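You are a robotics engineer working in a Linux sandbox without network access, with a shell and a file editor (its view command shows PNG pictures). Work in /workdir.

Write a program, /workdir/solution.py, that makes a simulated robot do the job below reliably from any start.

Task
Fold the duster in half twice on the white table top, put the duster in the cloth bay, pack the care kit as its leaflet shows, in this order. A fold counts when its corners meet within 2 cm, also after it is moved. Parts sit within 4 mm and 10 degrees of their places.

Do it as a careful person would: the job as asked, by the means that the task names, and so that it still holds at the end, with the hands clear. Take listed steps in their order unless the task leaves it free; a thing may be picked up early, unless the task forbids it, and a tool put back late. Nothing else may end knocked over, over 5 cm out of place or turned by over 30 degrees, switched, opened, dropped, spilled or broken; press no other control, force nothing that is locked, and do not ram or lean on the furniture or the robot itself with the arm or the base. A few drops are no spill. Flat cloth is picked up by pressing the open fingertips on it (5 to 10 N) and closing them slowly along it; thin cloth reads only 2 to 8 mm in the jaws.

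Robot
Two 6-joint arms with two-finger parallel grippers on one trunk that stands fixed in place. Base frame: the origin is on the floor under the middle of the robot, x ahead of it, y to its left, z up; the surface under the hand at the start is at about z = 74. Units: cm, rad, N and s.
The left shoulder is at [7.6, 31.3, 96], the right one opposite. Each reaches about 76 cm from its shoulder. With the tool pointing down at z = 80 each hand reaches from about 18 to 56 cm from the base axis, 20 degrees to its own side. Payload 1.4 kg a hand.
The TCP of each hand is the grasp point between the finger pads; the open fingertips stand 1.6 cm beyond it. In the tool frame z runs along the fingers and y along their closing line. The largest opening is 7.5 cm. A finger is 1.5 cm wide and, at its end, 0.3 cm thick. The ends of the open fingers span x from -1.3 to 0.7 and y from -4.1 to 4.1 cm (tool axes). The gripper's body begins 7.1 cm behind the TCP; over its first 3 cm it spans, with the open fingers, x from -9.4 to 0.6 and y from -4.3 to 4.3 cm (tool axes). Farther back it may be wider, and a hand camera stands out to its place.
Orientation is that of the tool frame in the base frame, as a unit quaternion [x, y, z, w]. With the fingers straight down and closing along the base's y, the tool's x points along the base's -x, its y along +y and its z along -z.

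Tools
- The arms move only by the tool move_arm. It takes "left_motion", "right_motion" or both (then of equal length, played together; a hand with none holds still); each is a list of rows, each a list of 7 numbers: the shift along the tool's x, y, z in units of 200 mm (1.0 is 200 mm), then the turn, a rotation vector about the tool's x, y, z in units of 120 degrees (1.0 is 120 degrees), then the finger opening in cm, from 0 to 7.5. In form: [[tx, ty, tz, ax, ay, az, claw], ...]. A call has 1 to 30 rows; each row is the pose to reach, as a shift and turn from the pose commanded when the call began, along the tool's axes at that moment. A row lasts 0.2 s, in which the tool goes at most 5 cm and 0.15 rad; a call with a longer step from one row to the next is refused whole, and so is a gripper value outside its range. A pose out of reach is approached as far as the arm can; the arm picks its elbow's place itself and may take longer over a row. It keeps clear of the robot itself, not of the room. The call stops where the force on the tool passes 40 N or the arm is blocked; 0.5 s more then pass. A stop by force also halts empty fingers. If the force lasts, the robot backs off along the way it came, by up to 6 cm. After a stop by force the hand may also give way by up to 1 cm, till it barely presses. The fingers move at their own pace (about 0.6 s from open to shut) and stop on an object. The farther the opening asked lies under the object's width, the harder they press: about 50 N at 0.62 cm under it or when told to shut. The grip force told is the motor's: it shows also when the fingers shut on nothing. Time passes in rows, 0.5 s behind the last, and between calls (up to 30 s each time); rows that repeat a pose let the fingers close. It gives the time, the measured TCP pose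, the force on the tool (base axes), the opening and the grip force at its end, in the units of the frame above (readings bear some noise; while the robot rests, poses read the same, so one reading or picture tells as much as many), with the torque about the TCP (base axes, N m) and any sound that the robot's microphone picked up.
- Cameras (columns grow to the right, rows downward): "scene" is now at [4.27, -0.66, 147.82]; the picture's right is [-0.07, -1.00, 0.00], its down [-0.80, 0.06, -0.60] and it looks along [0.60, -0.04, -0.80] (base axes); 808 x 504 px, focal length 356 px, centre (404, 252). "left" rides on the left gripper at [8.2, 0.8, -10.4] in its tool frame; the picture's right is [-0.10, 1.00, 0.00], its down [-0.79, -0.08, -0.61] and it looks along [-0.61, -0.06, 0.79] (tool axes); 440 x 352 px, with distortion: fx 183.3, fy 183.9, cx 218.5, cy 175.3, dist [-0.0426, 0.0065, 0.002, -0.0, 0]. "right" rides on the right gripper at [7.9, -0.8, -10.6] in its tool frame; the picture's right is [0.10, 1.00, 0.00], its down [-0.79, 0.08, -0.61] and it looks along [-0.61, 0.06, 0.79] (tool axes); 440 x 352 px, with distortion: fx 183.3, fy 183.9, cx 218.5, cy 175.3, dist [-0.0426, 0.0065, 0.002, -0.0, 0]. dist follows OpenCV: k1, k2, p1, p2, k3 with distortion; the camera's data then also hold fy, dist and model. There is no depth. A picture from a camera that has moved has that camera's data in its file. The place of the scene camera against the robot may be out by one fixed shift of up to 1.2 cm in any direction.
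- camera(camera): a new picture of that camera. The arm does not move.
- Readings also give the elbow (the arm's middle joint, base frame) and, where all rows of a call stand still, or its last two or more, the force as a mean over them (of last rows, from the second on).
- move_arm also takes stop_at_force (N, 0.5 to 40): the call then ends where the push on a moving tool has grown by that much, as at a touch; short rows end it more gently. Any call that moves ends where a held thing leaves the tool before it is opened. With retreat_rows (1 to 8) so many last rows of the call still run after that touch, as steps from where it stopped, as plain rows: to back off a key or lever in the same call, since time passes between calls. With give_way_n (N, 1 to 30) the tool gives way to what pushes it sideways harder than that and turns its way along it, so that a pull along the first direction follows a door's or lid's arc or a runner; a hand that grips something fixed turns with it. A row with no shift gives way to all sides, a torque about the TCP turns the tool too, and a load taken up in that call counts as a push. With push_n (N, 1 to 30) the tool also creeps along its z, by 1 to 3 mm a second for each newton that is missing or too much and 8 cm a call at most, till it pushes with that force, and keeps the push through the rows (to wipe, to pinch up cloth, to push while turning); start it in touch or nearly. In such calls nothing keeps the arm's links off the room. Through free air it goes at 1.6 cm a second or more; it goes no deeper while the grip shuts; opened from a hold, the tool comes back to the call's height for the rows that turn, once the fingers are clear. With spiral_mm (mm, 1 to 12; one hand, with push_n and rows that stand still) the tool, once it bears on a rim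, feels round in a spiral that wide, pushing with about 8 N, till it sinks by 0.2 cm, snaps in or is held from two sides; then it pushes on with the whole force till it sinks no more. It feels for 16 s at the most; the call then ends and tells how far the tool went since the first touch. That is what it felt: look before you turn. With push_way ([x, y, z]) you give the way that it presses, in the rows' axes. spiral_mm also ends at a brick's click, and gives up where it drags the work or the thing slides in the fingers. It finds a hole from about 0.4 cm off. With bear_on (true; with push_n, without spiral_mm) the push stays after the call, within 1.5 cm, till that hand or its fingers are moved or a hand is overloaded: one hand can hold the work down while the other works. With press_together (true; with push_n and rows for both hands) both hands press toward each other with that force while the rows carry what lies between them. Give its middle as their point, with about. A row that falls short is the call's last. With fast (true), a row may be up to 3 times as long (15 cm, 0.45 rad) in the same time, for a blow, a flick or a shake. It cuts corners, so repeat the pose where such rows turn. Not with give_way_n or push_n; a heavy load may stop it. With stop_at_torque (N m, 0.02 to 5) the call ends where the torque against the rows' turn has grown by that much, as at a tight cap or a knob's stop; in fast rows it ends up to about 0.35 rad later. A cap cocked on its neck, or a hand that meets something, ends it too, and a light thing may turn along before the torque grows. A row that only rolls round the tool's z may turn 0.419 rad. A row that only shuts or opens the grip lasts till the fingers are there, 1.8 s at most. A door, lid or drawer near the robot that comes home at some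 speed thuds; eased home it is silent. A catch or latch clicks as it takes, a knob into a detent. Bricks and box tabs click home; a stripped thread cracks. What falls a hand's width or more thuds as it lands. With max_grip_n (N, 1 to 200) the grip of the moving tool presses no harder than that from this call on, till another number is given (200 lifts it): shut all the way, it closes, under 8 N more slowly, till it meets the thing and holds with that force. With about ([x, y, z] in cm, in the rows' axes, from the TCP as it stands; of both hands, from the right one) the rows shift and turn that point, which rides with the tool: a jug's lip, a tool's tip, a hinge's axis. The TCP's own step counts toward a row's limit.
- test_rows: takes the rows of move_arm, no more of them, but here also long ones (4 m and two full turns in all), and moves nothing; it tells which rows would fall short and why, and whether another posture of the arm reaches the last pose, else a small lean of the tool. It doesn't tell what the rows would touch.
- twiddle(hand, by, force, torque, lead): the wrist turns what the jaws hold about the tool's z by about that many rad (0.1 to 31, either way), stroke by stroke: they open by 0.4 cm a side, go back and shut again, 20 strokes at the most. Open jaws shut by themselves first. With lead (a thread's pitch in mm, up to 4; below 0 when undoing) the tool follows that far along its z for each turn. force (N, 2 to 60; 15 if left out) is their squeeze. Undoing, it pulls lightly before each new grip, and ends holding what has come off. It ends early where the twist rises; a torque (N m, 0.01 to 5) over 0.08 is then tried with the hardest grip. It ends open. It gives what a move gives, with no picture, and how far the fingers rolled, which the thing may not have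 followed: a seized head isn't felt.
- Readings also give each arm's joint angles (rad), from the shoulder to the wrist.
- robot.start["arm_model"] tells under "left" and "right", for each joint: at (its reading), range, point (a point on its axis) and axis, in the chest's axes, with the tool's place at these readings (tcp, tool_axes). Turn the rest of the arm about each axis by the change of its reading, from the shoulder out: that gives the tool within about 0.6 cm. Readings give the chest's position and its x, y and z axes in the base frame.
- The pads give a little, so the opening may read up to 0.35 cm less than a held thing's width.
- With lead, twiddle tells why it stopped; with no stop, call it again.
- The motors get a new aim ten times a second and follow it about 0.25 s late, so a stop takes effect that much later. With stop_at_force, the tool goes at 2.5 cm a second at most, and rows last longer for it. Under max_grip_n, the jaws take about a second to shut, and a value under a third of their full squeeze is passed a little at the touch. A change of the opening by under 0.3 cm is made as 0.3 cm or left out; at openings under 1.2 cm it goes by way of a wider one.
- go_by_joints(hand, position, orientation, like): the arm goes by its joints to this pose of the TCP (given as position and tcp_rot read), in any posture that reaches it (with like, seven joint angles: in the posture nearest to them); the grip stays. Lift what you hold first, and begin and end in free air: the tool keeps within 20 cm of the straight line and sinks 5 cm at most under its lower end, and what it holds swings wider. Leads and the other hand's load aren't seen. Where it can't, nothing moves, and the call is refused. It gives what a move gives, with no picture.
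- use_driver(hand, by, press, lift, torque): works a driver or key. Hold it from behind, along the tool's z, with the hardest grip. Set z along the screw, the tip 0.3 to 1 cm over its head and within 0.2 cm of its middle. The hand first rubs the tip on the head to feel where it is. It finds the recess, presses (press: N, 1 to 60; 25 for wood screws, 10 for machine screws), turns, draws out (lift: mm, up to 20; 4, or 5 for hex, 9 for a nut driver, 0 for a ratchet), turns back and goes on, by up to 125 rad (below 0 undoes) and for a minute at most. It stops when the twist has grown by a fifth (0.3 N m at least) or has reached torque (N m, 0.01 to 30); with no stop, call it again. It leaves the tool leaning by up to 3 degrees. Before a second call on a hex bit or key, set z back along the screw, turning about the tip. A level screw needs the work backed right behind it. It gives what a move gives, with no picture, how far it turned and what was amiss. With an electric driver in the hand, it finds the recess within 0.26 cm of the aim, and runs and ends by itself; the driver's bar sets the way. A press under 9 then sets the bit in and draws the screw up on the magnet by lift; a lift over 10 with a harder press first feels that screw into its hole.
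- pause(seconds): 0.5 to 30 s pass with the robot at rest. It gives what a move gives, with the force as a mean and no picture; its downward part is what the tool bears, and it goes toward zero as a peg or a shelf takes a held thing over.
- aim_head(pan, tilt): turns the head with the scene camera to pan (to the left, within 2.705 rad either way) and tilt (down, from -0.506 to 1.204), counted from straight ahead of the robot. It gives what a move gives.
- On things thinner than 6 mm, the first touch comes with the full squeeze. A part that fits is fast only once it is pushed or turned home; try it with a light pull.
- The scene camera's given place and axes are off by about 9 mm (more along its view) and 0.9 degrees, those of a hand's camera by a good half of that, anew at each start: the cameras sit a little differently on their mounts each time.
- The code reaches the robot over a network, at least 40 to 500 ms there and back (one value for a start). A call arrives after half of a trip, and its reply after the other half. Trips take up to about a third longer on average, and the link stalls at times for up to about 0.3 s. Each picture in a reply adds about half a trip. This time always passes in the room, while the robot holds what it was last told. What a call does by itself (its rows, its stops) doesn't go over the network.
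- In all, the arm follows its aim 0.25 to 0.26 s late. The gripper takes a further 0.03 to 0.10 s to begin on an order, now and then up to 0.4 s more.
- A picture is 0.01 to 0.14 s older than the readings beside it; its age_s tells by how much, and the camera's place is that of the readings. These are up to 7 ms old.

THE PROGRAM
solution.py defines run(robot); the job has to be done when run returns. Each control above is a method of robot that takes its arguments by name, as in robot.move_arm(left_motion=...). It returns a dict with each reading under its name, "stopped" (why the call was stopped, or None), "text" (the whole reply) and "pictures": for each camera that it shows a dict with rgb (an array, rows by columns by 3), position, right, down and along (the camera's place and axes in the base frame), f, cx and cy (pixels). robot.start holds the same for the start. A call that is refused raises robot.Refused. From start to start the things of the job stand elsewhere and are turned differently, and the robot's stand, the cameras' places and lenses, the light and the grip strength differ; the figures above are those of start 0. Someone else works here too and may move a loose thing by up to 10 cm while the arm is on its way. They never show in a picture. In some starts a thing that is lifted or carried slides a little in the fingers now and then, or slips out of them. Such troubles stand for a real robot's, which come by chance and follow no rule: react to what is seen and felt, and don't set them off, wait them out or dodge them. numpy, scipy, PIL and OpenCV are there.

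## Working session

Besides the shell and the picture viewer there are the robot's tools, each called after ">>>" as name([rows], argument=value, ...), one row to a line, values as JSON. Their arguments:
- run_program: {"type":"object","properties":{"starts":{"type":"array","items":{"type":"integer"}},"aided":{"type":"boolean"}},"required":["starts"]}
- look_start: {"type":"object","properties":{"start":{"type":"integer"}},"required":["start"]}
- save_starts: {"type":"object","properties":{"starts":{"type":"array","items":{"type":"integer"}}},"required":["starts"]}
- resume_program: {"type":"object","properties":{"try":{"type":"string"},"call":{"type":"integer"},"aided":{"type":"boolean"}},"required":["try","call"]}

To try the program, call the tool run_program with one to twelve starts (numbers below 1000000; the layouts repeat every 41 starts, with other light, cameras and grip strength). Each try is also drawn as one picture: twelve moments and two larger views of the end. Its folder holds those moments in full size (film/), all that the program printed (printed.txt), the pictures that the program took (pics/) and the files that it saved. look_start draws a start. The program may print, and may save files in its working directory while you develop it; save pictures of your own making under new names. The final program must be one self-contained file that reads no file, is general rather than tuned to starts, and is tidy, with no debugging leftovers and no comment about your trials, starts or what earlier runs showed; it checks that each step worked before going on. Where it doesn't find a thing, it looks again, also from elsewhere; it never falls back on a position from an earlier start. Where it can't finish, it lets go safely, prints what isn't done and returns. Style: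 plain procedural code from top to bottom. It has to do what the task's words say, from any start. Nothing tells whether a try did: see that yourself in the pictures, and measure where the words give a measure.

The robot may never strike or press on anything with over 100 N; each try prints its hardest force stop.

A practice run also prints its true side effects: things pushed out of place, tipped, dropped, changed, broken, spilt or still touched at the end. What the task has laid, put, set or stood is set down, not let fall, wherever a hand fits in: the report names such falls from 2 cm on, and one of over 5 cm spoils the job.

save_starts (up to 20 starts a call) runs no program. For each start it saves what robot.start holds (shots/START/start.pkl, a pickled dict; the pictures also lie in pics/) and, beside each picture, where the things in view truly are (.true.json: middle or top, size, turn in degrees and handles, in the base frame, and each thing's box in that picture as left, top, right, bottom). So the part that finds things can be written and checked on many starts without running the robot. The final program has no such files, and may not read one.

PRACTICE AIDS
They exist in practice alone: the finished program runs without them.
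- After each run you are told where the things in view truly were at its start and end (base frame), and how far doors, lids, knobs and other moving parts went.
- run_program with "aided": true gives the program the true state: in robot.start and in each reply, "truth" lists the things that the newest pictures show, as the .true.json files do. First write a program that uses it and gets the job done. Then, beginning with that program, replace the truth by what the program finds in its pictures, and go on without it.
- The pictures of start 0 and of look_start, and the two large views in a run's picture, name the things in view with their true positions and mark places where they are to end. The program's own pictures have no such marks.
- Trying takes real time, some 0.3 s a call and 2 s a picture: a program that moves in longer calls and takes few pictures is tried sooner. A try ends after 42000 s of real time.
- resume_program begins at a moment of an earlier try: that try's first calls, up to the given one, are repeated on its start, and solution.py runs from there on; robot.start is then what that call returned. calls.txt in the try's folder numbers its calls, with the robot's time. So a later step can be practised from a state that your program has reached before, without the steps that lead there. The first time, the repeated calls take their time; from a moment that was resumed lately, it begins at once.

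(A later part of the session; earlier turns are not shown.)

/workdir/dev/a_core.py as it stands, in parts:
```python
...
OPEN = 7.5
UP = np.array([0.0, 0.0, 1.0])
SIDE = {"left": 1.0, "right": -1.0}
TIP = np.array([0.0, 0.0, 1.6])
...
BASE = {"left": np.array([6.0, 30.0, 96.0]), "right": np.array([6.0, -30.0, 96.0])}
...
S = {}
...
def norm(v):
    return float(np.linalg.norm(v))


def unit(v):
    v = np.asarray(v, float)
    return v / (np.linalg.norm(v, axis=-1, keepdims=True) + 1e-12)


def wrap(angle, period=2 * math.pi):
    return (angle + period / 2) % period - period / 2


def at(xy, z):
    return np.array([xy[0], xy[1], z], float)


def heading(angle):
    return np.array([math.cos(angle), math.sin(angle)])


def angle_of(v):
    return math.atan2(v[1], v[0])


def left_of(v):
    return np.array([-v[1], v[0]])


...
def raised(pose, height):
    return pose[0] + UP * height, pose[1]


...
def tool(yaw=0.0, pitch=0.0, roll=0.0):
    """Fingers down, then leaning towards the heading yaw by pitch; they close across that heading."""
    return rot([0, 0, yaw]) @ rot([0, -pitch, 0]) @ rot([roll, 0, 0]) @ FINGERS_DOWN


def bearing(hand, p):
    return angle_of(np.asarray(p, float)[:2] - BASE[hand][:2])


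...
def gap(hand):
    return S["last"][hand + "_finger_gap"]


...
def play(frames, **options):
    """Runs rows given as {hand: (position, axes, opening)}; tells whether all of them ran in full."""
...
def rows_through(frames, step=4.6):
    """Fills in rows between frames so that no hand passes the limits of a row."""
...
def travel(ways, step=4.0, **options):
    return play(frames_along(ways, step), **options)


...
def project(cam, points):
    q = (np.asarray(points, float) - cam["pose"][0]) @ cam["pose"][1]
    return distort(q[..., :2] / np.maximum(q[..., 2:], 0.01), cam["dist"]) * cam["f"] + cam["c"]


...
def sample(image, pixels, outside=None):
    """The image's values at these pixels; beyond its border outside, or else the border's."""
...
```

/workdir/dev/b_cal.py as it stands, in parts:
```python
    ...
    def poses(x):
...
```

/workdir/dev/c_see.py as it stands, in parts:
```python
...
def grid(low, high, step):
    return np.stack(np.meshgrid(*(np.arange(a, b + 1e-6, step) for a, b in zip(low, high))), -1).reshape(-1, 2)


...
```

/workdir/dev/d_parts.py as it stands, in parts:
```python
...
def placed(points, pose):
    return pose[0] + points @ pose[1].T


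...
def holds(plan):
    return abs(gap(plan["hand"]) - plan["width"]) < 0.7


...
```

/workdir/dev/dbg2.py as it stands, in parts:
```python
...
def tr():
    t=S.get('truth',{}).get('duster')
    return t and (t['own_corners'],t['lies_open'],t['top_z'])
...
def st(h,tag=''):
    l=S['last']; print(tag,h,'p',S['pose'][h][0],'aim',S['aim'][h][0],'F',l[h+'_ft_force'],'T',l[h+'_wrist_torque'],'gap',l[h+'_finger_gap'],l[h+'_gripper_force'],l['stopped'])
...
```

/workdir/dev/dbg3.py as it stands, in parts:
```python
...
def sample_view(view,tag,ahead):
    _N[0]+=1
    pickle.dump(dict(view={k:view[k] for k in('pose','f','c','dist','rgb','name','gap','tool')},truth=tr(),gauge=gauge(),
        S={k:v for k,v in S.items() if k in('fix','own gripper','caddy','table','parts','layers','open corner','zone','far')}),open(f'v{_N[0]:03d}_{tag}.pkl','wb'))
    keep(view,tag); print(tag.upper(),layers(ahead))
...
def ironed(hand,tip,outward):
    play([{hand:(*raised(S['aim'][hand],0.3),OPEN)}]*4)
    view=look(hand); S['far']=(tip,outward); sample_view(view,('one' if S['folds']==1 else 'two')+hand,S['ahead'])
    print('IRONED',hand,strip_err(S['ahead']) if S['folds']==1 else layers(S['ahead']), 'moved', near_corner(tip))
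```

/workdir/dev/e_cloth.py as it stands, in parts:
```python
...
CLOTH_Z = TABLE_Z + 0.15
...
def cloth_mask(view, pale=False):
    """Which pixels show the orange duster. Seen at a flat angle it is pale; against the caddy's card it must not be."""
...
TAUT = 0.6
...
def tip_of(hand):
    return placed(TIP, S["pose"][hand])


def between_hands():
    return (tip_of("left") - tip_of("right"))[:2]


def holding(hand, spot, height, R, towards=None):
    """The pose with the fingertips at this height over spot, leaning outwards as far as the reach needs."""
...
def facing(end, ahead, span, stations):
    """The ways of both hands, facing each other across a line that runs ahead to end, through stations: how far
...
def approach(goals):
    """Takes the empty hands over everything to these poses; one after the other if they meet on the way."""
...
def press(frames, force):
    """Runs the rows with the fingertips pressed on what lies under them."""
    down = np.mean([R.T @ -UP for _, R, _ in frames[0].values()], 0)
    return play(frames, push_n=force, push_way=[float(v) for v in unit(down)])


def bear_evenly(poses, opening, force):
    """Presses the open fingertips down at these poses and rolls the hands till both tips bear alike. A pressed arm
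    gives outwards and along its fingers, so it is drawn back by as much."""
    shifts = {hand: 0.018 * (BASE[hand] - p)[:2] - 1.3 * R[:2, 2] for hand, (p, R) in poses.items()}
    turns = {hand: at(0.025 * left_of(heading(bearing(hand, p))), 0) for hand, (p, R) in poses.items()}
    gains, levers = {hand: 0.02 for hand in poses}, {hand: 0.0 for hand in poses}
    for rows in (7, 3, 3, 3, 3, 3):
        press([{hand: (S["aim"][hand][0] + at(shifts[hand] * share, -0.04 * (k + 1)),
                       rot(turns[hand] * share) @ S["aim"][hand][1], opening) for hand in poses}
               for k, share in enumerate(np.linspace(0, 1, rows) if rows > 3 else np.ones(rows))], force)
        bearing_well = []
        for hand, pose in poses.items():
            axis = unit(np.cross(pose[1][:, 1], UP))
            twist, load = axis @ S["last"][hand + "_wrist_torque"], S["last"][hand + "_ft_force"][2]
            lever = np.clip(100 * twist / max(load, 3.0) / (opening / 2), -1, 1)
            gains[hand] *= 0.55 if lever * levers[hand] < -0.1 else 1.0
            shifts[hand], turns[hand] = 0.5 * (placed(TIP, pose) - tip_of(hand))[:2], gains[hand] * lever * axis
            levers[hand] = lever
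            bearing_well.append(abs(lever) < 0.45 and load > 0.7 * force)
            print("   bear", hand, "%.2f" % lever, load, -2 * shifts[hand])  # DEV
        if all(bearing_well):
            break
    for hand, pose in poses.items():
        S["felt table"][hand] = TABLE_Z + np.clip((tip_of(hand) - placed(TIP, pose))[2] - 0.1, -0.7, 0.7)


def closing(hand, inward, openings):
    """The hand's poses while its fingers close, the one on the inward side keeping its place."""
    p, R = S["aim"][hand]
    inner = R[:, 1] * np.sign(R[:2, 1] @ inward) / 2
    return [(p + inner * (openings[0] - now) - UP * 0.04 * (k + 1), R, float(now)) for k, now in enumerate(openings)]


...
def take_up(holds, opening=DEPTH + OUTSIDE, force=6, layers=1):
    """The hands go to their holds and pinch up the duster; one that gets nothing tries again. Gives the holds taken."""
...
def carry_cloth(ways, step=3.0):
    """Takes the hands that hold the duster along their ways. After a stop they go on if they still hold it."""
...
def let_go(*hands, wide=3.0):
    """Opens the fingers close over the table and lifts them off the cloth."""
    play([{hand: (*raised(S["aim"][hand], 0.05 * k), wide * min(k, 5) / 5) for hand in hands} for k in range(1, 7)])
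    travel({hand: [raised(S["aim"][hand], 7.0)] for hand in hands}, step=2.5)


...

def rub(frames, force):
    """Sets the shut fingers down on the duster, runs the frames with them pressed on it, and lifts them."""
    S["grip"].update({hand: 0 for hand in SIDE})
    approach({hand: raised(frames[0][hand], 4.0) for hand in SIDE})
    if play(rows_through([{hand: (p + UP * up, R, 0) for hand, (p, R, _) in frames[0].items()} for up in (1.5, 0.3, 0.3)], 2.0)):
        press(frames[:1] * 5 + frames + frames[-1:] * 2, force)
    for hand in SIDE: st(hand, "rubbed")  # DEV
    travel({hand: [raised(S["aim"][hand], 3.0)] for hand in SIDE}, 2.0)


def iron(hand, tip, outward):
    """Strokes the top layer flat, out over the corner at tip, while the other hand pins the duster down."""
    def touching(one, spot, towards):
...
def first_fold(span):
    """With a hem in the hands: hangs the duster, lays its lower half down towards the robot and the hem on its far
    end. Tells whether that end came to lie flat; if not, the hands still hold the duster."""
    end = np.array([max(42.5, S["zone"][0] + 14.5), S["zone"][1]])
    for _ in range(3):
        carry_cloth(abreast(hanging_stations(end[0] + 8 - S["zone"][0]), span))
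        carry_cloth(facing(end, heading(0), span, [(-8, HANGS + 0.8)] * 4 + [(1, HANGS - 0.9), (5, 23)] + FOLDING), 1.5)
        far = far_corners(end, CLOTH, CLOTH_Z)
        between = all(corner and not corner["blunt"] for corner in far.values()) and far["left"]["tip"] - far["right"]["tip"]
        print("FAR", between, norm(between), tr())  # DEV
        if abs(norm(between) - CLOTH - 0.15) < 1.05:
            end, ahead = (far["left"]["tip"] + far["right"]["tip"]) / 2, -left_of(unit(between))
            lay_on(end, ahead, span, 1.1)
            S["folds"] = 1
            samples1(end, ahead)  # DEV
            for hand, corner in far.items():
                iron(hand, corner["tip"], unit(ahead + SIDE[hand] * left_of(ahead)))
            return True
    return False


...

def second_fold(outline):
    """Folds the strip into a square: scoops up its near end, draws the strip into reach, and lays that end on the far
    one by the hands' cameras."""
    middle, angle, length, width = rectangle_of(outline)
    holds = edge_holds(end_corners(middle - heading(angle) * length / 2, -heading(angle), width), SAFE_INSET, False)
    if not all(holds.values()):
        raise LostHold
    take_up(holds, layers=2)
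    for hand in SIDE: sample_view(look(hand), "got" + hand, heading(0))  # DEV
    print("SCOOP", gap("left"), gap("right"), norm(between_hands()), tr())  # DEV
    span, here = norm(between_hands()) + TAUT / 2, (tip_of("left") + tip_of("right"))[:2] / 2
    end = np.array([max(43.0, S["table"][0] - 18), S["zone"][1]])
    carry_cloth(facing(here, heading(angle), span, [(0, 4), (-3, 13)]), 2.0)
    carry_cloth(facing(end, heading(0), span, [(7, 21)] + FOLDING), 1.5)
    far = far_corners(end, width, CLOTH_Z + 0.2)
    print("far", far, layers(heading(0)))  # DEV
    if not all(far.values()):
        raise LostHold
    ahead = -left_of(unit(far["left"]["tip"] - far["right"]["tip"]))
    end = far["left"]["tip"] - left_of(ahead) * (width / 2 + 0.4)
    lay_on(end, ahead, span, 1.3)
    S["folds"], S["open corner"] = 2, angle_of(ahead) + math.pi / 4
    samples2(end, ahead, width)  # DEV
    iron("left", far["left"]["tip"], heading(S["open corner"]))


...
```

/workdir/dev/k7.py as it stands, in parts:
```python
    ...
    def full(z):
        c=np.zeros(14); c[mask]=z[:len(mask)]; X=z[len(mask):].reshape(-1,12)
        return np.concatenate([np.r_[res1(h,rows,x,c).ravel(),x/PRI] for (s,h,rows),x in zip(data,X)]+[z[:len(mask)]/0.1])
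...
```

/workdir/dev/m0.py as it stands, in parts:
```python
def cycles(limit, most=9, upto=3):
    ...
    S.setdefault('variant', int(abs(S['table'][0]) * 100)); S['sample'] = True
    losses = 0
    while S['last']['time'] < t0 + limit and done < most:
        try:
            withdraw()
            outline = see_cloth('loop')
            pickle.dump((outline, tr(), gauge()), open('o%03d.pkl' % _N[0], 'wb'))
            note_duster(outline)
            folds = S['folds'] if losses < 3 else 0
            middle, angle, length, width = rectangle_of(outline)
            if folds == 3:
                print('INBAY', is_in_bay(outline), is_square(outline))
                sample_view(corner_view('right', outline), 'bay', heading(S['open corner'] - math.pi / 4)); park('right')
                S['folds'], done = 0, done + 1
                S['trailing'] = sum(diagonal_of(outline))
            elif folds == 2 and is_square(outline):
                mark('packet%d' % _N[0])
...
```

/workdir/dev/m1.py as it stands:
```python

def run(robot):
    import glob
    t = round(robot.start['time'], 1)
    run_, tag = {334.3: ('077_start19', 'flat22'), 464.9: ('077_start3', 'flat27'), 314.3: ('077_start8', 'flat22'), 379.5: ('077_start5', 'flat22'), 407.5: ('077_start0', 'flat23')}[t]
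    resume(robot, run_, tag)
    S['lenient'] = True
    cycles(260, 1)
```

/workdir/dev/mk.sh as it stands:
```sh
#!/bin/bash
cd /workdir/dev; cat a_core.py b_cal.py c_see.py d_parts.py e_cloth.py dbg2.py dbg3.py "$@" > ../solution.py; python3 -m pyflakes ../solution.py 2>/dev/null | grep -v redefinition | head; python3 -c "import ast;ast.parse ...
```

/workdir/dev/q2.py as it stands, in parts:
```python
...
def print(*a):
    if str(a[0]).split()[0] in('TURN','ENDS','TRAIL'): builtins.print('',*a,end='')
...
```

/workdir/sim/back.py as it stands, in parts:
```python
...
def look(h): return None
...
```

View /tmp/m.png

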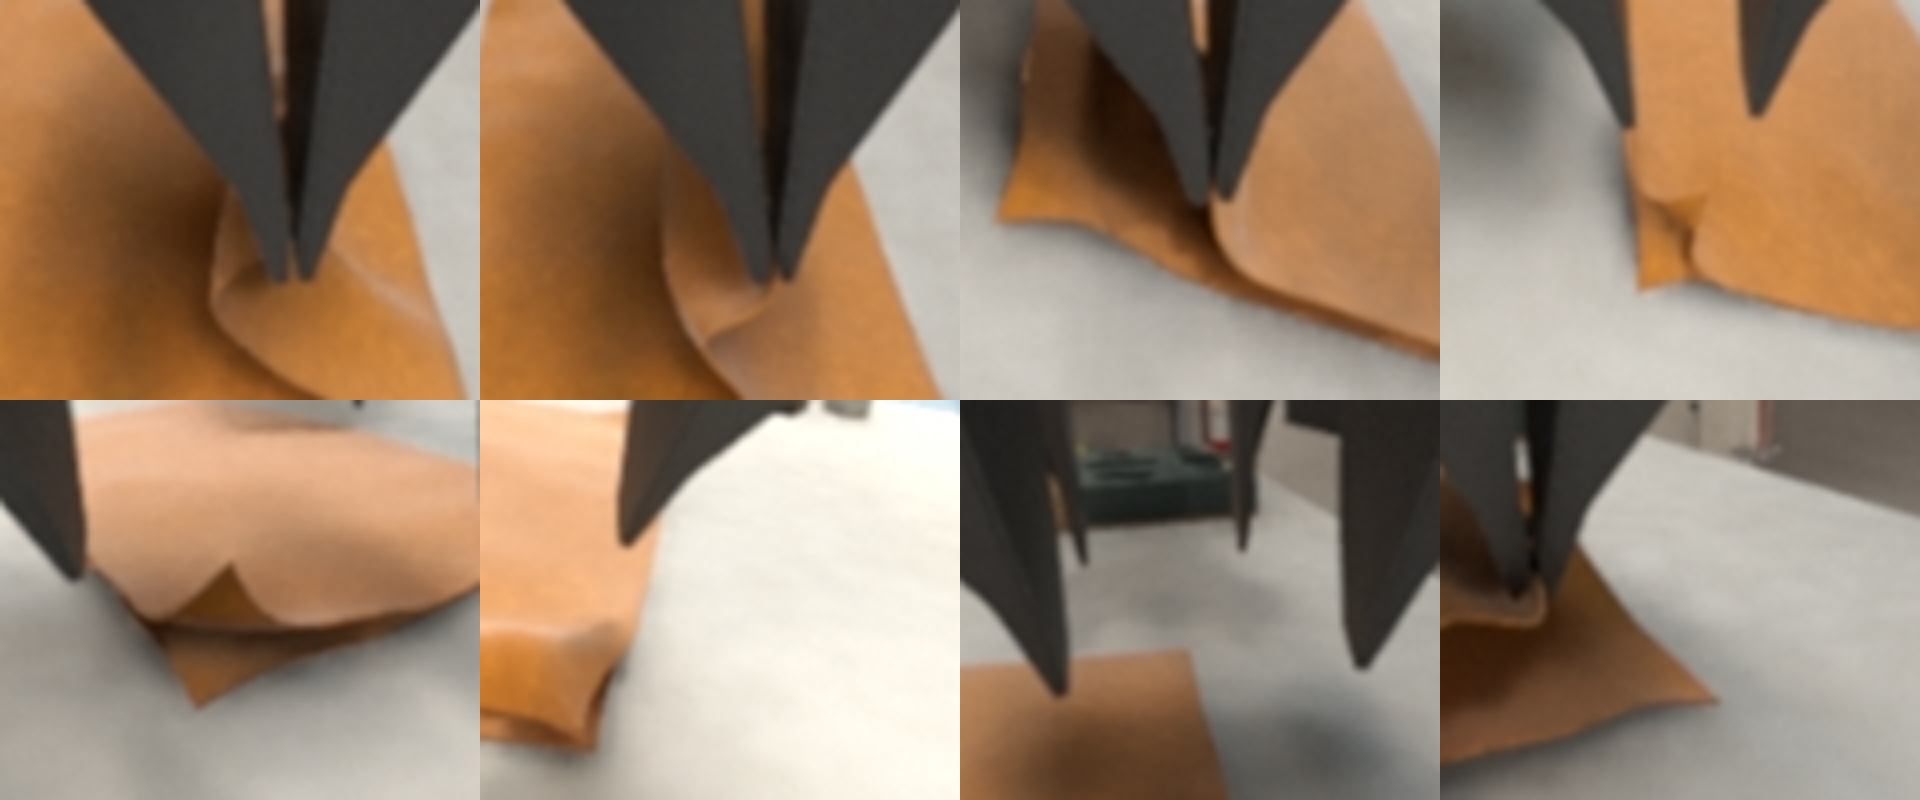

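```bash
cd /workdir/runs; for f in 073* 077* 078* 079* 080* 081*; do [ -f $f/log.txt ] && awk -v n=$f '/STRIP/{on=1; print "== " n, $0; next} on&&/ bear | pinch | got |SCOOP|THICK|variant|depth|corner/{print} on&&/ far |LOST|loop/{on=0}' $f/log.txt; done | sed -e 's/array//g' | cut -c1-175 | head -150
```

```text
== 073_start0  726.7 STRIP (0.4 -1.3 0.1) (-28.4 -1.6 3.5) (-28.2 -4.0 0.1) max 29.0
 747.5 corner left 0.62 [32.34  6.28] [-1.4 -2.4] 0.06 (2, ([1.2, 0.8]))
 747.5 corner right 0.82 [25.81 -6.87] [-0.1  0. ] 0.00 (3, ([5.5, 9.4]))
 754.0    bear left 0.82 5.1 [-0.01  0.33]
 754.0    bear right 0.96 9.1 [-0.04 -0.06]
 755.4    bear left -0.69 7.8 [-0.06  0.24]
 755.4    bear right -0.83 5.8 [0.13 0.01]
 756.9    bear left 0.29 7.0 [-0.08  0.21]
 756.9    bear right -0.24 10.7 [0.21 0.18]
 762.3    pinch left [31.41  1.4 ] down [-0.08  0.21 -0.04] got [ 2.23 -1.28  0.  ] gap 0.23 (3, ([-2.2,  2. ]))
 762.3    pinch right [27.9  -5.62] down [0.21 0.18 0.07] got [ 2.48 -0.09  0.12] gap 0.31 (3, ([1.4, 9.3]))
 762.3 got ([[57.7, -6.5, 74.1], [57.5, -7.7, 74.1], [33.6, 1.5, 80.4], [33.3, 1.1, 76.2]], 0.44, 80.4) [1.2, 26.4, 4.2, 25.6, 26.2, 25.8] 0.23 tip [33.38  0.5  76.5 ]
 762.3 got ([[57.7, -6.5, 74.1], [57.5, -7.7, 74.1], [33.6, 1.4, 80.4], [33.3, 1.1, 76.2]], 0.44, 80.4) [1.2, 26.3, 4.2, 25.6, 26.1, 25.8] 0.31 tip [29.85 -6.82 76.95]
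 771.5 corner left 0.55 [43.    7.08] [0. 0.] 0.00 (1, ([-1.8,  2.7]))
 771.5 corner right 0.74 [43.   -7.61] [-1.1  3.9] 0.06 (2, ([-7.4,  8.9]))
== 073_start1  443.7 STRIP (0.7 0.5 0.2) (-28.8 0.5 0.7) (-28.8 0.2 0.1) max 29.5
 465.7 corner left 0.81 [31.49  6.62] [-0.2 -0.9] 0.06 (2, ([0. , 0.3]))
 465.7 corner right 0.82 [25.5  -6.96] [-0.2  0.1] 0.00 (2, ([ 6. , 12.9]))
 472.0    bear left 0.85 4.7 [0.05 0.21]
 472.0    bear right -0.05 4.8 [0.31 0.11]
 473.4    bear left 0.98 7.8 [0.17 0.05]
 473.4    bear right 0.70 9.4 [0.27 0.16]
 474.8    bear left -1.00 7.9 [ 0.08 -0.02]
 474.8    bear right -0.14 10.2 [0.25 0.15]
 476.2    bear left -1.00 7.1 [ 0.09 -0.  ]
 476.2    bear right -0.14 8.0 [0.26 0.15]
 477.6    bear left -0.71 7.4 [ 0.06 -0.02]
 477.6    bear right 0.25 7.9 [0.19 0.14]
 479.0    bear left 0.22 7.9 [ 0.07 -0.03]
 479.0    bear right 0.59 8.6 [0.17 0.14]
 484.1    pinch left [31.87  3.26] down [ 0.07 -0.03  0.14] got [ 2.17 -1.09  0.18] gap 0.25 (2, ([-2.1,  3.8]))
 484.1    pinch right [27.43 -5.5 ] down [0.17 0.14 0.16] got [ 2.17 -0.23  0.17] gap 0.23 (2, ([ 2.1, 12.9]))
 484.1 got ([[57.1, -5.9, 74.2], [56.3, -6.1, 74.1], [33.5, 3.8, 77.1], [33.0, 4.6, 76.6]], 0.46, 78.3) [0.8, 25.0, 1.1, 26.4, 25.7, 25.8] 0.25 tip [33.38  2.23 76.66]
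 484.1 got ([[57.1, -5.9, 74.2], [56.3, -6.1, 74.1], [33.5, 3.8, 77.1], [33.0, 4.6, 76.6]], 0.46, 78.3) [0.8, 25.0, 1.1, 26.4, 25.7, 25.8] 0.23 tip [29.14 -6.86 77.11]
 493.4 corner left 0.81 [43.    2.27] [0.5 0.6] 0.06 (0, ([-0.,  0.]))
 493.4 corner right 0.80 [ 43.   -12.56] [1.3 0.5] 0.06 (1, ([-1.7, 14.3]))
== 073_start5  429.1 STRIP (1.3 0.4 0.3) (-27.7 -0.3 0.2) (-28.7 -1.9 0.1) max 30.0
 449.0 corner left 0.75 [31.44  8.02] [-0.2 -0.4] 0.00 (3, ([ 0.5, -0.7]))
 449.0 corner right 0.78 [24.51 -4.8 ] [1.2 0.6] 0.00 (2, ([ 4.5, 10.2]))
 454.8    bear left 0.83 5.8 [0.04 0.32]
 454.8    bear right -0.95 6.9 [0.3  0.05]
 456.1    bear left 0.90 7.1 [0.08 0.16]
 456.1    bear right 0.33 9.3 [0.23 0.12]
 457.4    bear left -0.80 8.0 [0.05 0.05]
 457.4    bear right 0.56 7.6 [0.23 0.12]
 458.8    bear left -0.73 6.4 [0.13 0.11]
 458.8    bear right 0.65 6.6 [0.21 0.12]
 460.1    bear left -0.95 8.0 [0.03 0.04]
 460.1    bear right 0.68 7.6 [0.2  0.11]
 461.4    bear left 1.00 6.6 [ 0.06 -0.06]
 461.4    bear right 0.72 8.4 [0.2 0.1]
 466.3    pinch left [31.47  5.11] down [ 0.06 -0.06 -0.03] got [ 1.59 -1.17  0.06] gap 0.15 (3, ([-1.1,  3. ]))
 466.3    pinch right [27.94 -3.02] down [0.2  0.1  0.12] got [ 1.91 -0.46  0.21] gap 0.64 (2, ([ 1. , 10.9]))
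 466.3 got ([[57.2, -6.1, 74.3], [55.9, -5.9, 74.2], [28.9, 4.6, 74.1], [33.1, 4.4, 77.4]], 0.48, 79.0) [1.3, 29.0, 5.3, 26.5, 30.3, 25.2] 0.15 tip [32.89  3.97 76.81]
 466.3 got ([[57.2, -6.1, 74.3], [55.9, -5.9, 74.2], [28.9, 4.6, 74.1], [33.1, 4.4, 77.4]], 0.48, 79.0) [1.3, 29.0, 5.3, 26.5, 30.3, 25.2] 0.64 tip [29.15 -4.87 76.83]
 475.3 corner left 0.76 [43.    0.29] [ 1.2 -2.3] 0.00 (0, ([ 0.4, -0.3]))
 475.3 corner right 0.70 [ 43.   -14.29] [ 2.2 -2.2] 0.12 (1, ([-2. , 13.7]))
== 077_start0  465.1 STRIP (0.1 0.3 0.1) (-29.2 0.3 0.6) (-29.1 -0.5 0.1) max 29.3
 479.7 corner left 0.82 [27.32  4.97] [0.1 0. ] 0.00 (3, ([ 0.1, -0.4]))
 479.7 corner right 0.70 [31.47 -9.57] [-0.5  1.5] 0.00 (2, ([-3. , 11.8]))
 486.1    bear left 1.00 6.2 [0.38 0.37]
 486.1    bear right -0.78 7.7 [ 0.05 -0.23]
 487.5    bear left 0.04 10.8 [0.31 0.25]
 487.5    bear right 0.17 8.3 [ 0.05 -0.2 ]
 492.6    pinch left [29.34  3.34] down [ 0.31  0.25 -0.07] got [ 2.79  0.25 -0.01] gap 0.27 (2, ([-3.6, -0.6]))
 492.6    pinch right [31.74 -5.67] down [ 0.05 -0.2   0.05] got [2.05 0.52 0.1 ] gap 0.31 (2, ([-5.7,  9. ]))
 492.6 got ([[54.9, 12.6, 74.1], [55.1, 12.3, 74.1], [30.9, 4.7, 76.4], [30.6, 5.6, 76.7]], 0.45, 79.0) [0.4, 25.5, 1.0, 25.4, 25.4, 25.5] 0.27 tip [31.55  4.38 76.76]
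 492.6 got ([[54.9, 12.6, 74.1], [55.1, 12.3, 74.1], [30.9, 4.7, 76.4], [30.6, 5.6, 76.7]], 0.45, 79.0) [0.4, 25.5, 1.0, 25.4, 25.4, 25.5] 0.31 tip [33.68 -5.27 77.11]
 501.5 corner left 0.80 [43.    7.14] [-0.2 -1.2] 0.00 (0, ([-0.1, -0.8]))
 501.5 corner right 0.81 [43.   -7.98] [-0.4 -1.3] 0.00 (1, ([ 0.2, 14.2]))
== 077_start10 1100.7 STRIP (0.7 -6.4 0.1) (-27.3 -1.1 0.1) (-29.1 -1.1 0.1) max 30.3
1117.0 corner left 0.80 [24.35  1.9 ] [ 0.3 -0.4] 0.06 (2, ([ 1.1, -2.5]))
1117.0 corner right 0.69 [ 30.35 -12.34] [-0.3  1.4] 0.06 (2, ([-4.3, 10. ]))
1125.3    bear left -0.03 5.5 [ 0.3 -0. ]
1125.3    bear right -0.87 7.0 [-0.03 -0.2 ]
1126.8    bear left -0.31 8.7 [ 0.22 -0.03]
1126.8    bear right -0.14 8.9 [-0.02 -0.18]
1132.9    pinch left [27.15  0.39] down [ 0.22 -0.03 -0.09] got [ 2.98  0.02 -0.08] gap 0.2 (1, ([-2.4, -1.7]))
1132.9    pinch right [30.69 -8.28] down [-0.02 -0.18  0.01] got [2.69 1.63 0.1 ] gap 0.28 (1, ([-5.1,  6.7]))
1132.9 got ([[53.6, 5.7, 74.1], [27.5, -3.8, 74.1], [29.5, 0.5, 76.6], [51.6, 9.2, 74.1]], 0.44, 78.5) [27.8, 5.4, 23.9, 4.0, 24.8, 27.4] 0.2 tip [29.83  1.38 76.69]
1132.9 got ([[53.6, 5.7, 74.1], [27.5, -3.8, 74.1], [29.5, 0.5, 76.6], [51.6, 9.2, 74.1]], 0.44, 78.5) [27.8, 5.4, 23.9, 4.0, 24.8, 27.4] 0.28 tip [32.5  -6.99 76.96]
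1143.3 corner left 0.75 [43.    4.73] [-1.3 -2.6] 0.06 (3, ([-0.2, -3.6]))
1143.3 corner right 0.60 [ 43.   -10.73] [-1.4 -2.8] 0.00 (0, ([ 0.5, 10.2]))
== 077_start11  658.3 STRIP (0.4 1.5 0.1) (-28.3 1.9 0.5) (-29.0 0.7 0.1) max 29.5
 672.7 corner left 0.76 [25.45  2.84] [ 0.1 -0.9] 0.06 (1, ([0.6, 0.2]))
 672.7 corner right 0.80 [ 30.53 -11.29] [-0.1  0.4] 0.06 (0, ([-4.5, 11.6]))
 678.6    bear left -0.21 8.5 [ 0.32 -0.31]
 678.6    bear right -1.00 5.7 [ 0.11 -0.05]
 680.0    bear left -0.04 7.7 [ 0.35 -0.28]
 680.0    bear right 0.61 7.7 [0.13 0.03]
 681.4    bear left -0.51 5.6 [ 0.3 -0.3]
 681.4    bear right 0.85 7.6 [0.13 0.01]
 682.8    bear left -0.09 10.7 [ 0.3  -0.27]
 682.8    bear right 0.51 7.1 [0.11 0.04]
 684.1    bear left 0.36 7.0 [ 0.27 -0.27]
 684.1    bear right -0.43 8.4 [0.1  0.04]
 690.0    pinch left [27.98  0.7 ] down [ 0.27 -0.27  0.26] got [2.53 0.22 0.27] gap 1.02 (1, ([-3.4, -0.3]))
 690.0    pinch right [31.22 -8.27] down [0.1  0.04 0.15] got [1.93 0.97 0.24] gap 0.24 (0, ([-6.9,  8.1]))
 690.0 got ([[27.4, -0.4, 74.7], [29.6, 3.6, 77.7], [53.5, 11.3, 74.1], [53.8, 9.7, 74.1]], 0.46, 78.7) [5.5, 25.4, 1.6, 28.3, 28.6, 25.2] 1.02 tip [29.59  2.43 76.58]
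 690.0 got ([[27.4, -0.4, 74.7], [29.6, 3.6, 77.7], [53.5, 11.3, 74.1], [53.8, 9.7, 74.1]], 0.46, 78.7) [5.5, 25.4, 1.6, 28.3, 28.6, 25.2] 0.24 tip [32.9  -7.38 77.05]
 698.9 corner left 0.58 [43.    4.51] [-3.9  1.2] 0.35 (2, ([-1. , -0.4]))
 698.9 corner right 0.55 [ 43.   -10.51] [0. 0.] 0.00 (3, ([-3.3, 12.9]))
== 077_start19  387.8 STRIP (1.2 3.2 0.1) (-27.5 2.8 1.5) (-27.5 2.8 0.1) max 28.8
 400.8 corner left 0.72 [24.9   1.97] [0.5 0.2] 0.06 (1, ([ 0.3, -0.5]))
 400.8 corner right 0.64 [ 31.1  -11.64] [-1.7  2.5] 0.06 (1, ([-3.7, 10.8]))
 405.7    bear left 0.86 5.7 [ 0.09 -0.01]
 405.7    bear right -0.82 5.9 [ 0.3  -0.13]
 406.8    bear left -0.04 9.2 [ 0.11 -0.09]
 406.8    bear right 0.53 8.6 [ 0.23 -0.05]
 408.0    bear left -0.22 8.0 [ 0.11 -0.09]
 408.0    bear right 0.70 7.2 [ 0.21 -0.05]
 409.1    bear left -0.37 10.8 [ 0.07 -0.11]
 409.1    bear right 0.52 9.1 [ 0.21 -0.03]
 410.3    bear left -0.26 8.0 [ 0.12 -0.07]
 410.3    bear right -0.75 7.1 [ 0.17 -0.02]
 411.5    bear left 0.34 7.2 [ 0.13 -0.06]
 411.5    bear right 0.93 8.3 [ 0.19 -0.01]
 416.4    pinch left [27.93  1.13] down [ 0.13 -0.06 -0.15] got [ 2.53  0.47 -0.12] gap 0.17 (1, ([-4. , -1.4]))
 416.4    pinch right [29.97 -6.47] down [ 0.19 -0.01  0.42] got [1.63 0.97 0.49] gap 0.25 (1, ([-5.8,  7.2]))
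 416.4 got ([[51.4, 13.9, 74.1], [30.8, 2.0, 78.6], [29.4, 1.6, 75.8], [52.4, 9.8, 74.1]], 0.46, 78.6) [24.2, 3.2, 24.5, 4.2, 25.3, 23.4] 0.17 tip [29.75  2.99 76.3 ]
 416.4 got ([[51.4, 13.9, 74.1], [30.8, 2.0, 78.6], [29.4, 1.6, 75.8], [52.4, 9.8, 74.1]], 0.46, 78.6) [24.2, 3.2, 24.5, 4.2, 25.3, 23.4] 0.25 tip [31.48 -5.52 77.33]
 424.7 corner left 0.62 [43.    4.48] [-3.8  4. ] 0.35 (0, ([ 0.1, -0.9]))
 424.7 corner right 0.55 [ 43.   -10.48] [0. 0.] 0.00 (3, ([-3.1, 12.5]))
== 077_start24  515.2 STRIP (-0.3 0.7 0.1) (-29.0 0.3 0.4) (-29.2 0.4 0.1) max 29.2
 528.9 corner left 0.81 [25.49  1.66] [0.8 0.1] -0.06 (2, ([-0. , -0.5]))
 528.9 corner right 0.82 [ 31.79 -12.05] [-0.2 -0.1] 0.00 (2, ([-5.3, 13.4]))
 533.6    bear left 0.10 6.3 [0.18 0.3 ]
 533.6    bear right -0.40 4.3 [ 0.07 -0.25]
 538.6    pinch left [28.68  0.44] down [ 0.18  0.3  -0.02] got [3.15 0.15 0.05] gap 0.21 (2, ([-5.1, -0.5]))
 538.6    pinch right [32.3  -9.51] down [ 0.07 -0.25  0.09] got [2.02 0.95 0.11] gap 0.21 (2, ([-7.9,  9.8]))
 538.6 got ([[52.3, 12.9, 74.1], [30.4, 2.1, 76.1], [30.3, 2.3, 76.4], [51.6, 13.4, 74.1]], 0.45, 78.4) [24.5, 0.4, 24.1, 0.9, 24.5, 24.1] 0.21 tip [31.34  1.67 76.57]
 538.6 got ([[52.3, 12.9, 74.1], [30.4, 2.1, 76.1], [30.3, 2.3, 76.4], [51.6, 13.4, 74.1]], 0.45, 78.4) [24.5, 0.4, 24.1, 0.9, 24.5, 24.1] 0.21 tip [34.17 -8.57 77.09]
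 546.4 corner left 0.80 [43.    4.54] [0.  1.6] 0.00 (3, ([-0.4, -0.5]))
 546.4 corner right 0.77 [ 43.   -10.54] [0.6 1.6] 0.06 (0, ([-0.7, 14.1]))
== 077_start26  770.3 STRIP (1.4 -3.8 0.1) (-26.9 -0.7 0.8) (-28.7 -1.3 0.1) max 30.2
 784.8 corner left 0.73 [24.76  9.84] [ 0.3 -1.2] 0.12 (2, ([0.4, 0.2]))
 784.8 corner right 0.73 [31.68 -4.11] [-1.3  2. ] -0.06 (2, ([-5. , 10.9]))
 790.6    bear left -0.10 5.4 [0.32 0.  ]
 790.6    bear right -0.46 3.9 [ 0.   -0.17]
 792.0    bear left -0.42 9.1 [ 0.26 -0.07]
 792.0    bear right 0.34 8.3 [ 0.01 -0.18]
 797.4    pinch left [27.93  8.01] down [ 0.26 -0.07 -0.01] got [3.24 0.71 0.02] gap 0.22 (3, ([-3.5,  0.3]))
 797.4    pinch right [31.45  0.63] down [ 0.01 -0.18  0.47] got [2.67 1.2  0.52] gap 0.29 (2, ([-8.3,  7.4]))
 797.4 got ([[53.5, 19.9, 74.1], [50.7, 22.7, 74.1], [30.0, 11.3, 76.3], [30.6, 10.3, 79.7]], 0.46, 79.7) [4.0, 23.7, 3.6, 25.5, 25.1, 24.3] 0.22 tip [30.21  9.86 76.68]
 797.4 got ([[53.5, 19.9, 74.1], [50.7, 22.7, 74.1], [30.0, 11.3, 76.3], [30.6, 10.3, 79.7]], 0.46, 79.7) [4.0, 23.7, 3.6, 25.5, 25.1, 24.3] 0.29 tip [33.7   1.4  76.91]
 806.4 corner left 0.55 [43.   12.21] [0. 0.] 0.00 (0, ([-2.5,  1. ]))
 806.4 corner right 0.55 [43.   -3.36] [0. 0.] 0.00 (3, ([-8.8, 13.2]))
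== 077_start3  514.5 STRIP (-1.6 1.0 0.1) (-29.9 0.7 0.3) (-27.8 -1.4 0.1) max 30.0
 528.1 corner left 0.82 [25.66  2.18] [0.1 0. ] -0.06 (2, ([ 0. , -0.5]))
 528.1 corner right 0.65 [ 31.48 -11.73] [-0.9  1.8] 0.00 (1, ([-2. , 10.5]))
```

```bash
cd /workdir/runs; for f in 080* 081*; do [ -f $f/log.txt ] && awk -v n=$f '/STRIP/{on=1; print "== " n, $0; next} on&&/ bear left| pinch | got |THICK|corner left/{print} on&&/ got |SCOOP|LOST|loop/{on=0}' $f/log.txt; done | sed -e 's/array//g' | cut -c1-175 | head -70; grep -A16 STRIP 081*/log.txt | grep 'bear right'
```

```text
== 080_start0  727.0 STRIP -0.05716288858578711 (-0.3 -0.5 1.3) (-2.7 2.1 1.1)
 728.8 THICK 0.55
 736.6 corner left 0.79 [27.51  6.51] [0.5 0. ] 0.00 (3, ([-0.2, -0.2])) 
 743.0    bear left 0.90 6.0 [ 0.39 -0.25]
 744.4    bear left 0.49 11.0 [ 0.39 -0.22]
 745.8    bear left -0.68 10.1 [ 0.32 -0.28]
 747.2    bear left -0.95 8.1 [ 0.33 -0.24]
 748.6    bear left -0.69 7.8 [ 0.35 -0.17]
 750.0    bear left -0.77 8.5 [ 0.35 -0.15]
 755.0    pinch left [29.33  5.03] down [ 0.35 -0.15  0.11] got [ 1.44 -0.09  0.16] gap 0.2 (0, ([-2.4,  0.9]))
== 080_start11  466.6 STRIP -0.044302217365685514 (-0.6 0.7 1.0) (-0.5 1.2 1.6)
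 468.4 THICK 0.0
 477.1 corner left 0.78 [27.89  3.3 ] [ 0.8 -0.3] -0.12 (3, ([0.2, 0.3])) 
 483.4    bear left 0.65 6.3 [ 0.32 -0.39]
 484.7    bear left 0.83 7.4 [ 0.36 -0.43]
 486.1    bear left -1.00 8.0 [ 0.33 -0.39]
 487.5    bear left -0.87 8.2 [ 0.3  -0.35]
 488.8    bear left -1.00 8.7 [ 0.29 -0.34]
 490.2    bear left -1.00 7.4 [ 0.28 -0.33]
 495.1    pinch left [29.84  1.39] down [ 0.28 -0.33  0.27] got [ 1.94 -0.43  0.32] gap 0.21 (3, ([-2.3,  1.9]))
== 080_start24  615.2 STRIP -0.07970188668140121 (-0.8 -1.2 0.6) (0.3 0.6 0.1)
 616.5 THICK 0.55
 624.2 corner left 0.67 [27.73  4.19] [ 0.9 -0.6] 0.00 (0, ([-0.4,  0.6])) 
 629.0    bear left 1.00 6.6 [ 0.47 -0.19]
 630.2    bear left 0.76 7.9 [ 0.41 -0.25]
 631.4    bear left -1.00 7.5 [ 0.38 -0.27]
 632.6    bear left -0.77 9.1 [ 0.37 -0.25]
 633.8    bear left -0.88 8.1 [ 0.36 -0.25]
 634.9    bear left -0.80 9.5 [ 0.36 -0.23]
 639.7    pinch left [29.91  2.08] down [ 0.36 -0.23 -0.09] got [ 1.91 -0.32  0.13] gap 0.18 (3, ([-2.1,  1.4]))
== 080_start5  547.6 STRIP 0.031429765818950184 (-0.6 -0.7 1.8) (-1.6 0.6 2.1)
 549.2 THICK 0.55
 558.2 corner left 0.79 [26.76  1.77] [0.6 0.9] -0.06 (1, ([-0.2, -0.9])) 
== 080_start5  575.0 STRIP 0.03078491881169043 (-0.6 -0.7 1.8) (-1.6 0.6 2.1)
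 576.7 THICK 0.55
 585.9 corner left 0.79 [26.76  1.78] [0.7 0.9] -0.06 (1, ([-0.3, -0.9])) 
 592.0    bear left 0.66 6.4 [0.35 0.05]
 593.3    bear left 0.28 8.4 [ 0.37 -0.13]
 594.7    bear left -0.48 8.8 [ 0.34 -0.13]
 596.0    bear left -0.67 8.6 [ 0.31 -0.14]
 597.3    bear left -0.86 9.0 [ 0.3  -0.14]
 598.7    bear left -0.84 7.8 [ 0.29 -0.13]
 603.5    pinch left [28.82  1.25] down [ 0.29 -0.13 -0.22] got [ 1.64 -0.19 -0.16] gap 0.21 (0, ([-2.5,  0. ]))
== 081_start19  546.0 STRIP -0.07948683642337695 (-2.0 -1.7 1.7) (-0.1 -0.3 0.4)
 559.4 corner left 0.81 [28.53  3.97] [0.3 0.5] -0.06 (0, ([-0.2, -0.5])) 
 564.1    bear left 0.59 6.2 [ 0.23 -0.08]
 565.2    bear left 0.73 6.9 [ 0.33 -0.17]
 566.4    bear left 0.68 8.0 [ 0.34 -0.27]
 567.6    bear left -1.00 7.6 [ 0.29 -0.27]
 568.7    bear left -1.00 7.2 [ 0.3  -0.24]
 569.9    bear left -0.98 7.6 [ 0.35 -0.17]
 574.5    pinch left [29.93  2.19] down [ 0.35 -0.17 -0.29] got [ 1.98 -0.68 -0.32] gap 0.17 (3, ([-1.5,  0.2]))
 564.1    bear right -0.61 8.2 [0.24 0.31]
 565.2    bear right -0.77 7.4 [0.24 0.3 ]
 566.4    bear right 0.90 8.2 [0.18 0.27]
 567.6    bear right 0.33 8.1 [0.19 0.24]
 568.7    bear right 0.46 10.1 [0.18 0.25]
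 569.9    bear right 0.38 7.1 [0.18 0.25]
```

```bash
cd /workdir/dev; cat > ed.py <<'EOF'
def sub(f,a,b,n=1):
    s=open('/workdir/dev/'+f).read(); assert s.count(a)>=1,(f,a); open('/workdir/dev/'+f,'w').write(s.replace(a,b) if n==0 else s.replace(a,b,n))
def func(f,name,new):
    """replaces the top-level function name by new text"""
    import re
    s=open('/workdir/dev/'+f).read(); i=s.index('def '+name+'(')
    m=re.search(r'\n\n\n(?=\S)',s[i:]); j=i+m.start() if m else len(s)
    open('/workdir/dev/'+f,'w').write(s[:i]+new.strip('\n')+s[j:] if new.strip() else s[:i]+s[j+3:])
EOF
python3 - <<'EOF'
from ed import *
f='e_cloth.py'
func(f,'rub','''
def rub(frames, force):
    """Sets the fingers down on the duster, runs the frames with them pressed on it, and lifts them."""
    S["grip"].update({hand: frames[0][hand][2] for hand in SIDE})
    approach({hand: raised(frames[0][hand], 4.0) for hand in SIDE})
    if play(rows_through([{hand: (p + UP * up, R, opening) for hand, (p, R, opening) in frames[0].items()}
                          for up in (1.5, 0.3, 0.3)], 2.0)):
        press([{hand: (p - at(give_of(hand, (p, R)), 0) * min(k / 4, 1), R, opening) for hand, (p, R, opening) in frame.items()}
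               for k, frame in enumerate(frames[:1] * 5 + frames + frames[-1:] * 2)], force)
    for hand in SIDE: st(hand, "rubbed"); print("   off", tip_of(hand) - placed(TIP, frames[-1][hand]))  # DEV
    travel({hand: [raised(S["aim"][hand], 3.0)] for hand in SIDE}, 2.0)
''')
func(f,'iron','''
def iron(strokes):
    """Strokes the top layer flat. Each hand goes out over a corner, given as its tip, the way out, and where along
    that way the stroke begins and ends; a hand that stays pins the duster down."""
    def touching(hand, tip, outward, first, last, share):
        spot = tip + outward * (first + share * (last - first))
        yaw = bearing(hand, tip) + np.clip(wrap(angle_of(-outward) - bearing(hand, tip)), -1.7, 1.7)
        return (*holding(hand, spot, 0.6, tool(yaw, 0.62)), 1.2)

    rub([{hand: touching(hand, *stroke, share) for hand, stroke in strokes.items()} for share in np.linspace(0, 1, 20)], 3)
    for hand, (tip, outward, first, last) in strokes.items(): last > 0 and ironed(hand, tip, outward)  # DEV
''')
sub(f,'''            for hand, corner in far.items():
                iron(hand, corner["tip"], unit(ahead + SIDE[hand] * left_of(ahead)))
''','''            iron({hand: (far[hand]["tip"], heading(angle_of(ahead) + 0.92 * side), -6.5, 4) for hand, side in SIDE.items()})
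''')
sub(f,'''    iron("left", far["left"]["tip"], heading(S["open corner"]))
''','''    tip, outward = far["left"]["tip"], heading(S["open corner"])
    iron({"left": (tip, outward, -6, 4.5), "right": (tip, -outward, 17, 17)})
''')
sub(f,'''def bear_evenly(poses, opening, force):
    """Presses the open fingertips down at these poses and rolls the hands till both tips bear alike. A pressed arm
    gives outwards and along its fingers, so it is drawn back by as much."""
    shifts = {hand: 0.018 * (BASE[hand] - p)[:2] - 1.3 * R[:2, 2] for hand, (p, R) in poses.items()}''','''def give_of(hand, pose):
    """How far a pressed arm gives: outwards, and along its fingers."""
    return 0.018 * (pose[0] - BASE[hand])[:2] + 1.3 * pose[1][:2, 2]


def bear_evenly(poses, opening, force):
    """Presses the open fingertips down at these poses and rolls the hands till both tips bear alike."""
    shifts = {hand: -give_of(hand, pose) for hand, pose in poses.items()}''')
sub(f,'inner = R[:, 1] * np.sign(R[:2, 1] @ inward) / 2\n','inner = R[:, 1] * np.sign(R[:2, 1] @ inward) / 2 * S.get("share", 0)\n')
sub(f,'''def second_fold(outline):''','''def left_behind(hand, corner):
    """Whether the hand's camera still shows cloth on the table where this corner lay."""
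    view, outward = look(hand), -heading(angle_of(corner["inward"]) + SIDE[hand] * math.pi / 4)
    steps = grid((-0.5, 1.0), (1.5, 4.0), 0.5)
    spots = corner["tip"] + steps @ [outward, left_of(outward) * SIDE[hand]]
    pixels = project(view, np.column_stack([spots, np.full(len(spots), CLOTH_Z)]))
    covered = sample(np.float32(cloth_mask(view, True)), pixels, 0).sum() / (sample(view["free"], pixels, 0).sum() + 1)
    S["far"] = (corner["tip"], outward); sample_view(view, "got" + hand, heading(0)); print("BEHIND", hand, "%.2f" % covered)  # DEV
    return covered > 0.3


def second_fold(outline):''')
sub(f,'''    take_up(holds, layers=2)
    for hand in SIDE: sample_view(look(hand), "got" + hand, heading(0))  # DEV
    print("SCOOP", gap("left"), gap("right"), norm(between_hands()), tr())  # DEV
    span, here = norm(between_hands()) + TAUT / 2, (tip_of("left") + tip_of("right"))[:2] / 2
    end = np.array([max(43.0, S["table"][0] - 18), S["zone"][1]])
    carry_cloth(facing(here, heading(angle), span, [(0, 4), (-3, 13)]), 2.0)
''','''    holds = take_up(holds, layers=2)
    span, here = norm(between_hands()) + TAUT / 2, (tip_of("left") + tip_of("right"))[:2] / 2
    carry_cloth(facing(here, heading(angle), span, [(-3.5, 6)]), 2.0)
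    if any([left_behind(hand, hold["corner"]) for hand, hold in holds.items()]):
        print("SCOOP", gap("left"), gap("right"), "missed", tr())  # DEV
        carry_cloth({hand: [raised(hold["pose"], up) for up in (2.5, 0.7)] for hand, hold in holds.items()}, 1.5)
        let_go(*SIDE, wide=5.0)
        raise LostHold
    print("SCOOP", gap("left"), gap("right"), norm(between_hands()), tr())  # DEV
    end = np.array([max(43.0, S["table"][0] - 18), S["zone"][1]])
    carry_cloth(facing(here, heading(angle), span, [(-4, 13)]), 2.0)
''')
sub('dbg3.py',"play([{hand:(*raised(S['aim'][hand],0.3),OPEN)}]*4)","play([{hand:(S['aim'][hand][0]-at(outward*3.0,0),S['aim'][hand][1],OPEN)}]*4)")
sub('m0.py',"losses < 3","losses < 4")
sub('m1.py',"{334.3:","{415.6: ('081_start19', 'edge12'), 334.3:")
EOF
grep -n 'pause' ../runs/081_start19/calls.txt; ./mk.sh m0.py m1.py
```

```text
7:7 8.2 s pause
11:11 12.0 s pause
15:15 16.2 s pause
19:19 19.2 s pause
23:23 22.6 s pause
27:27 25.7 s pause
31:31 29.9 s pause
35:35 33.7 s pause
258:258 334.3 s pause
264:264 335.9 s pause
308:308 415.6 s pause
364:364 523.1 s pause
373:373 547.4 s pause
```

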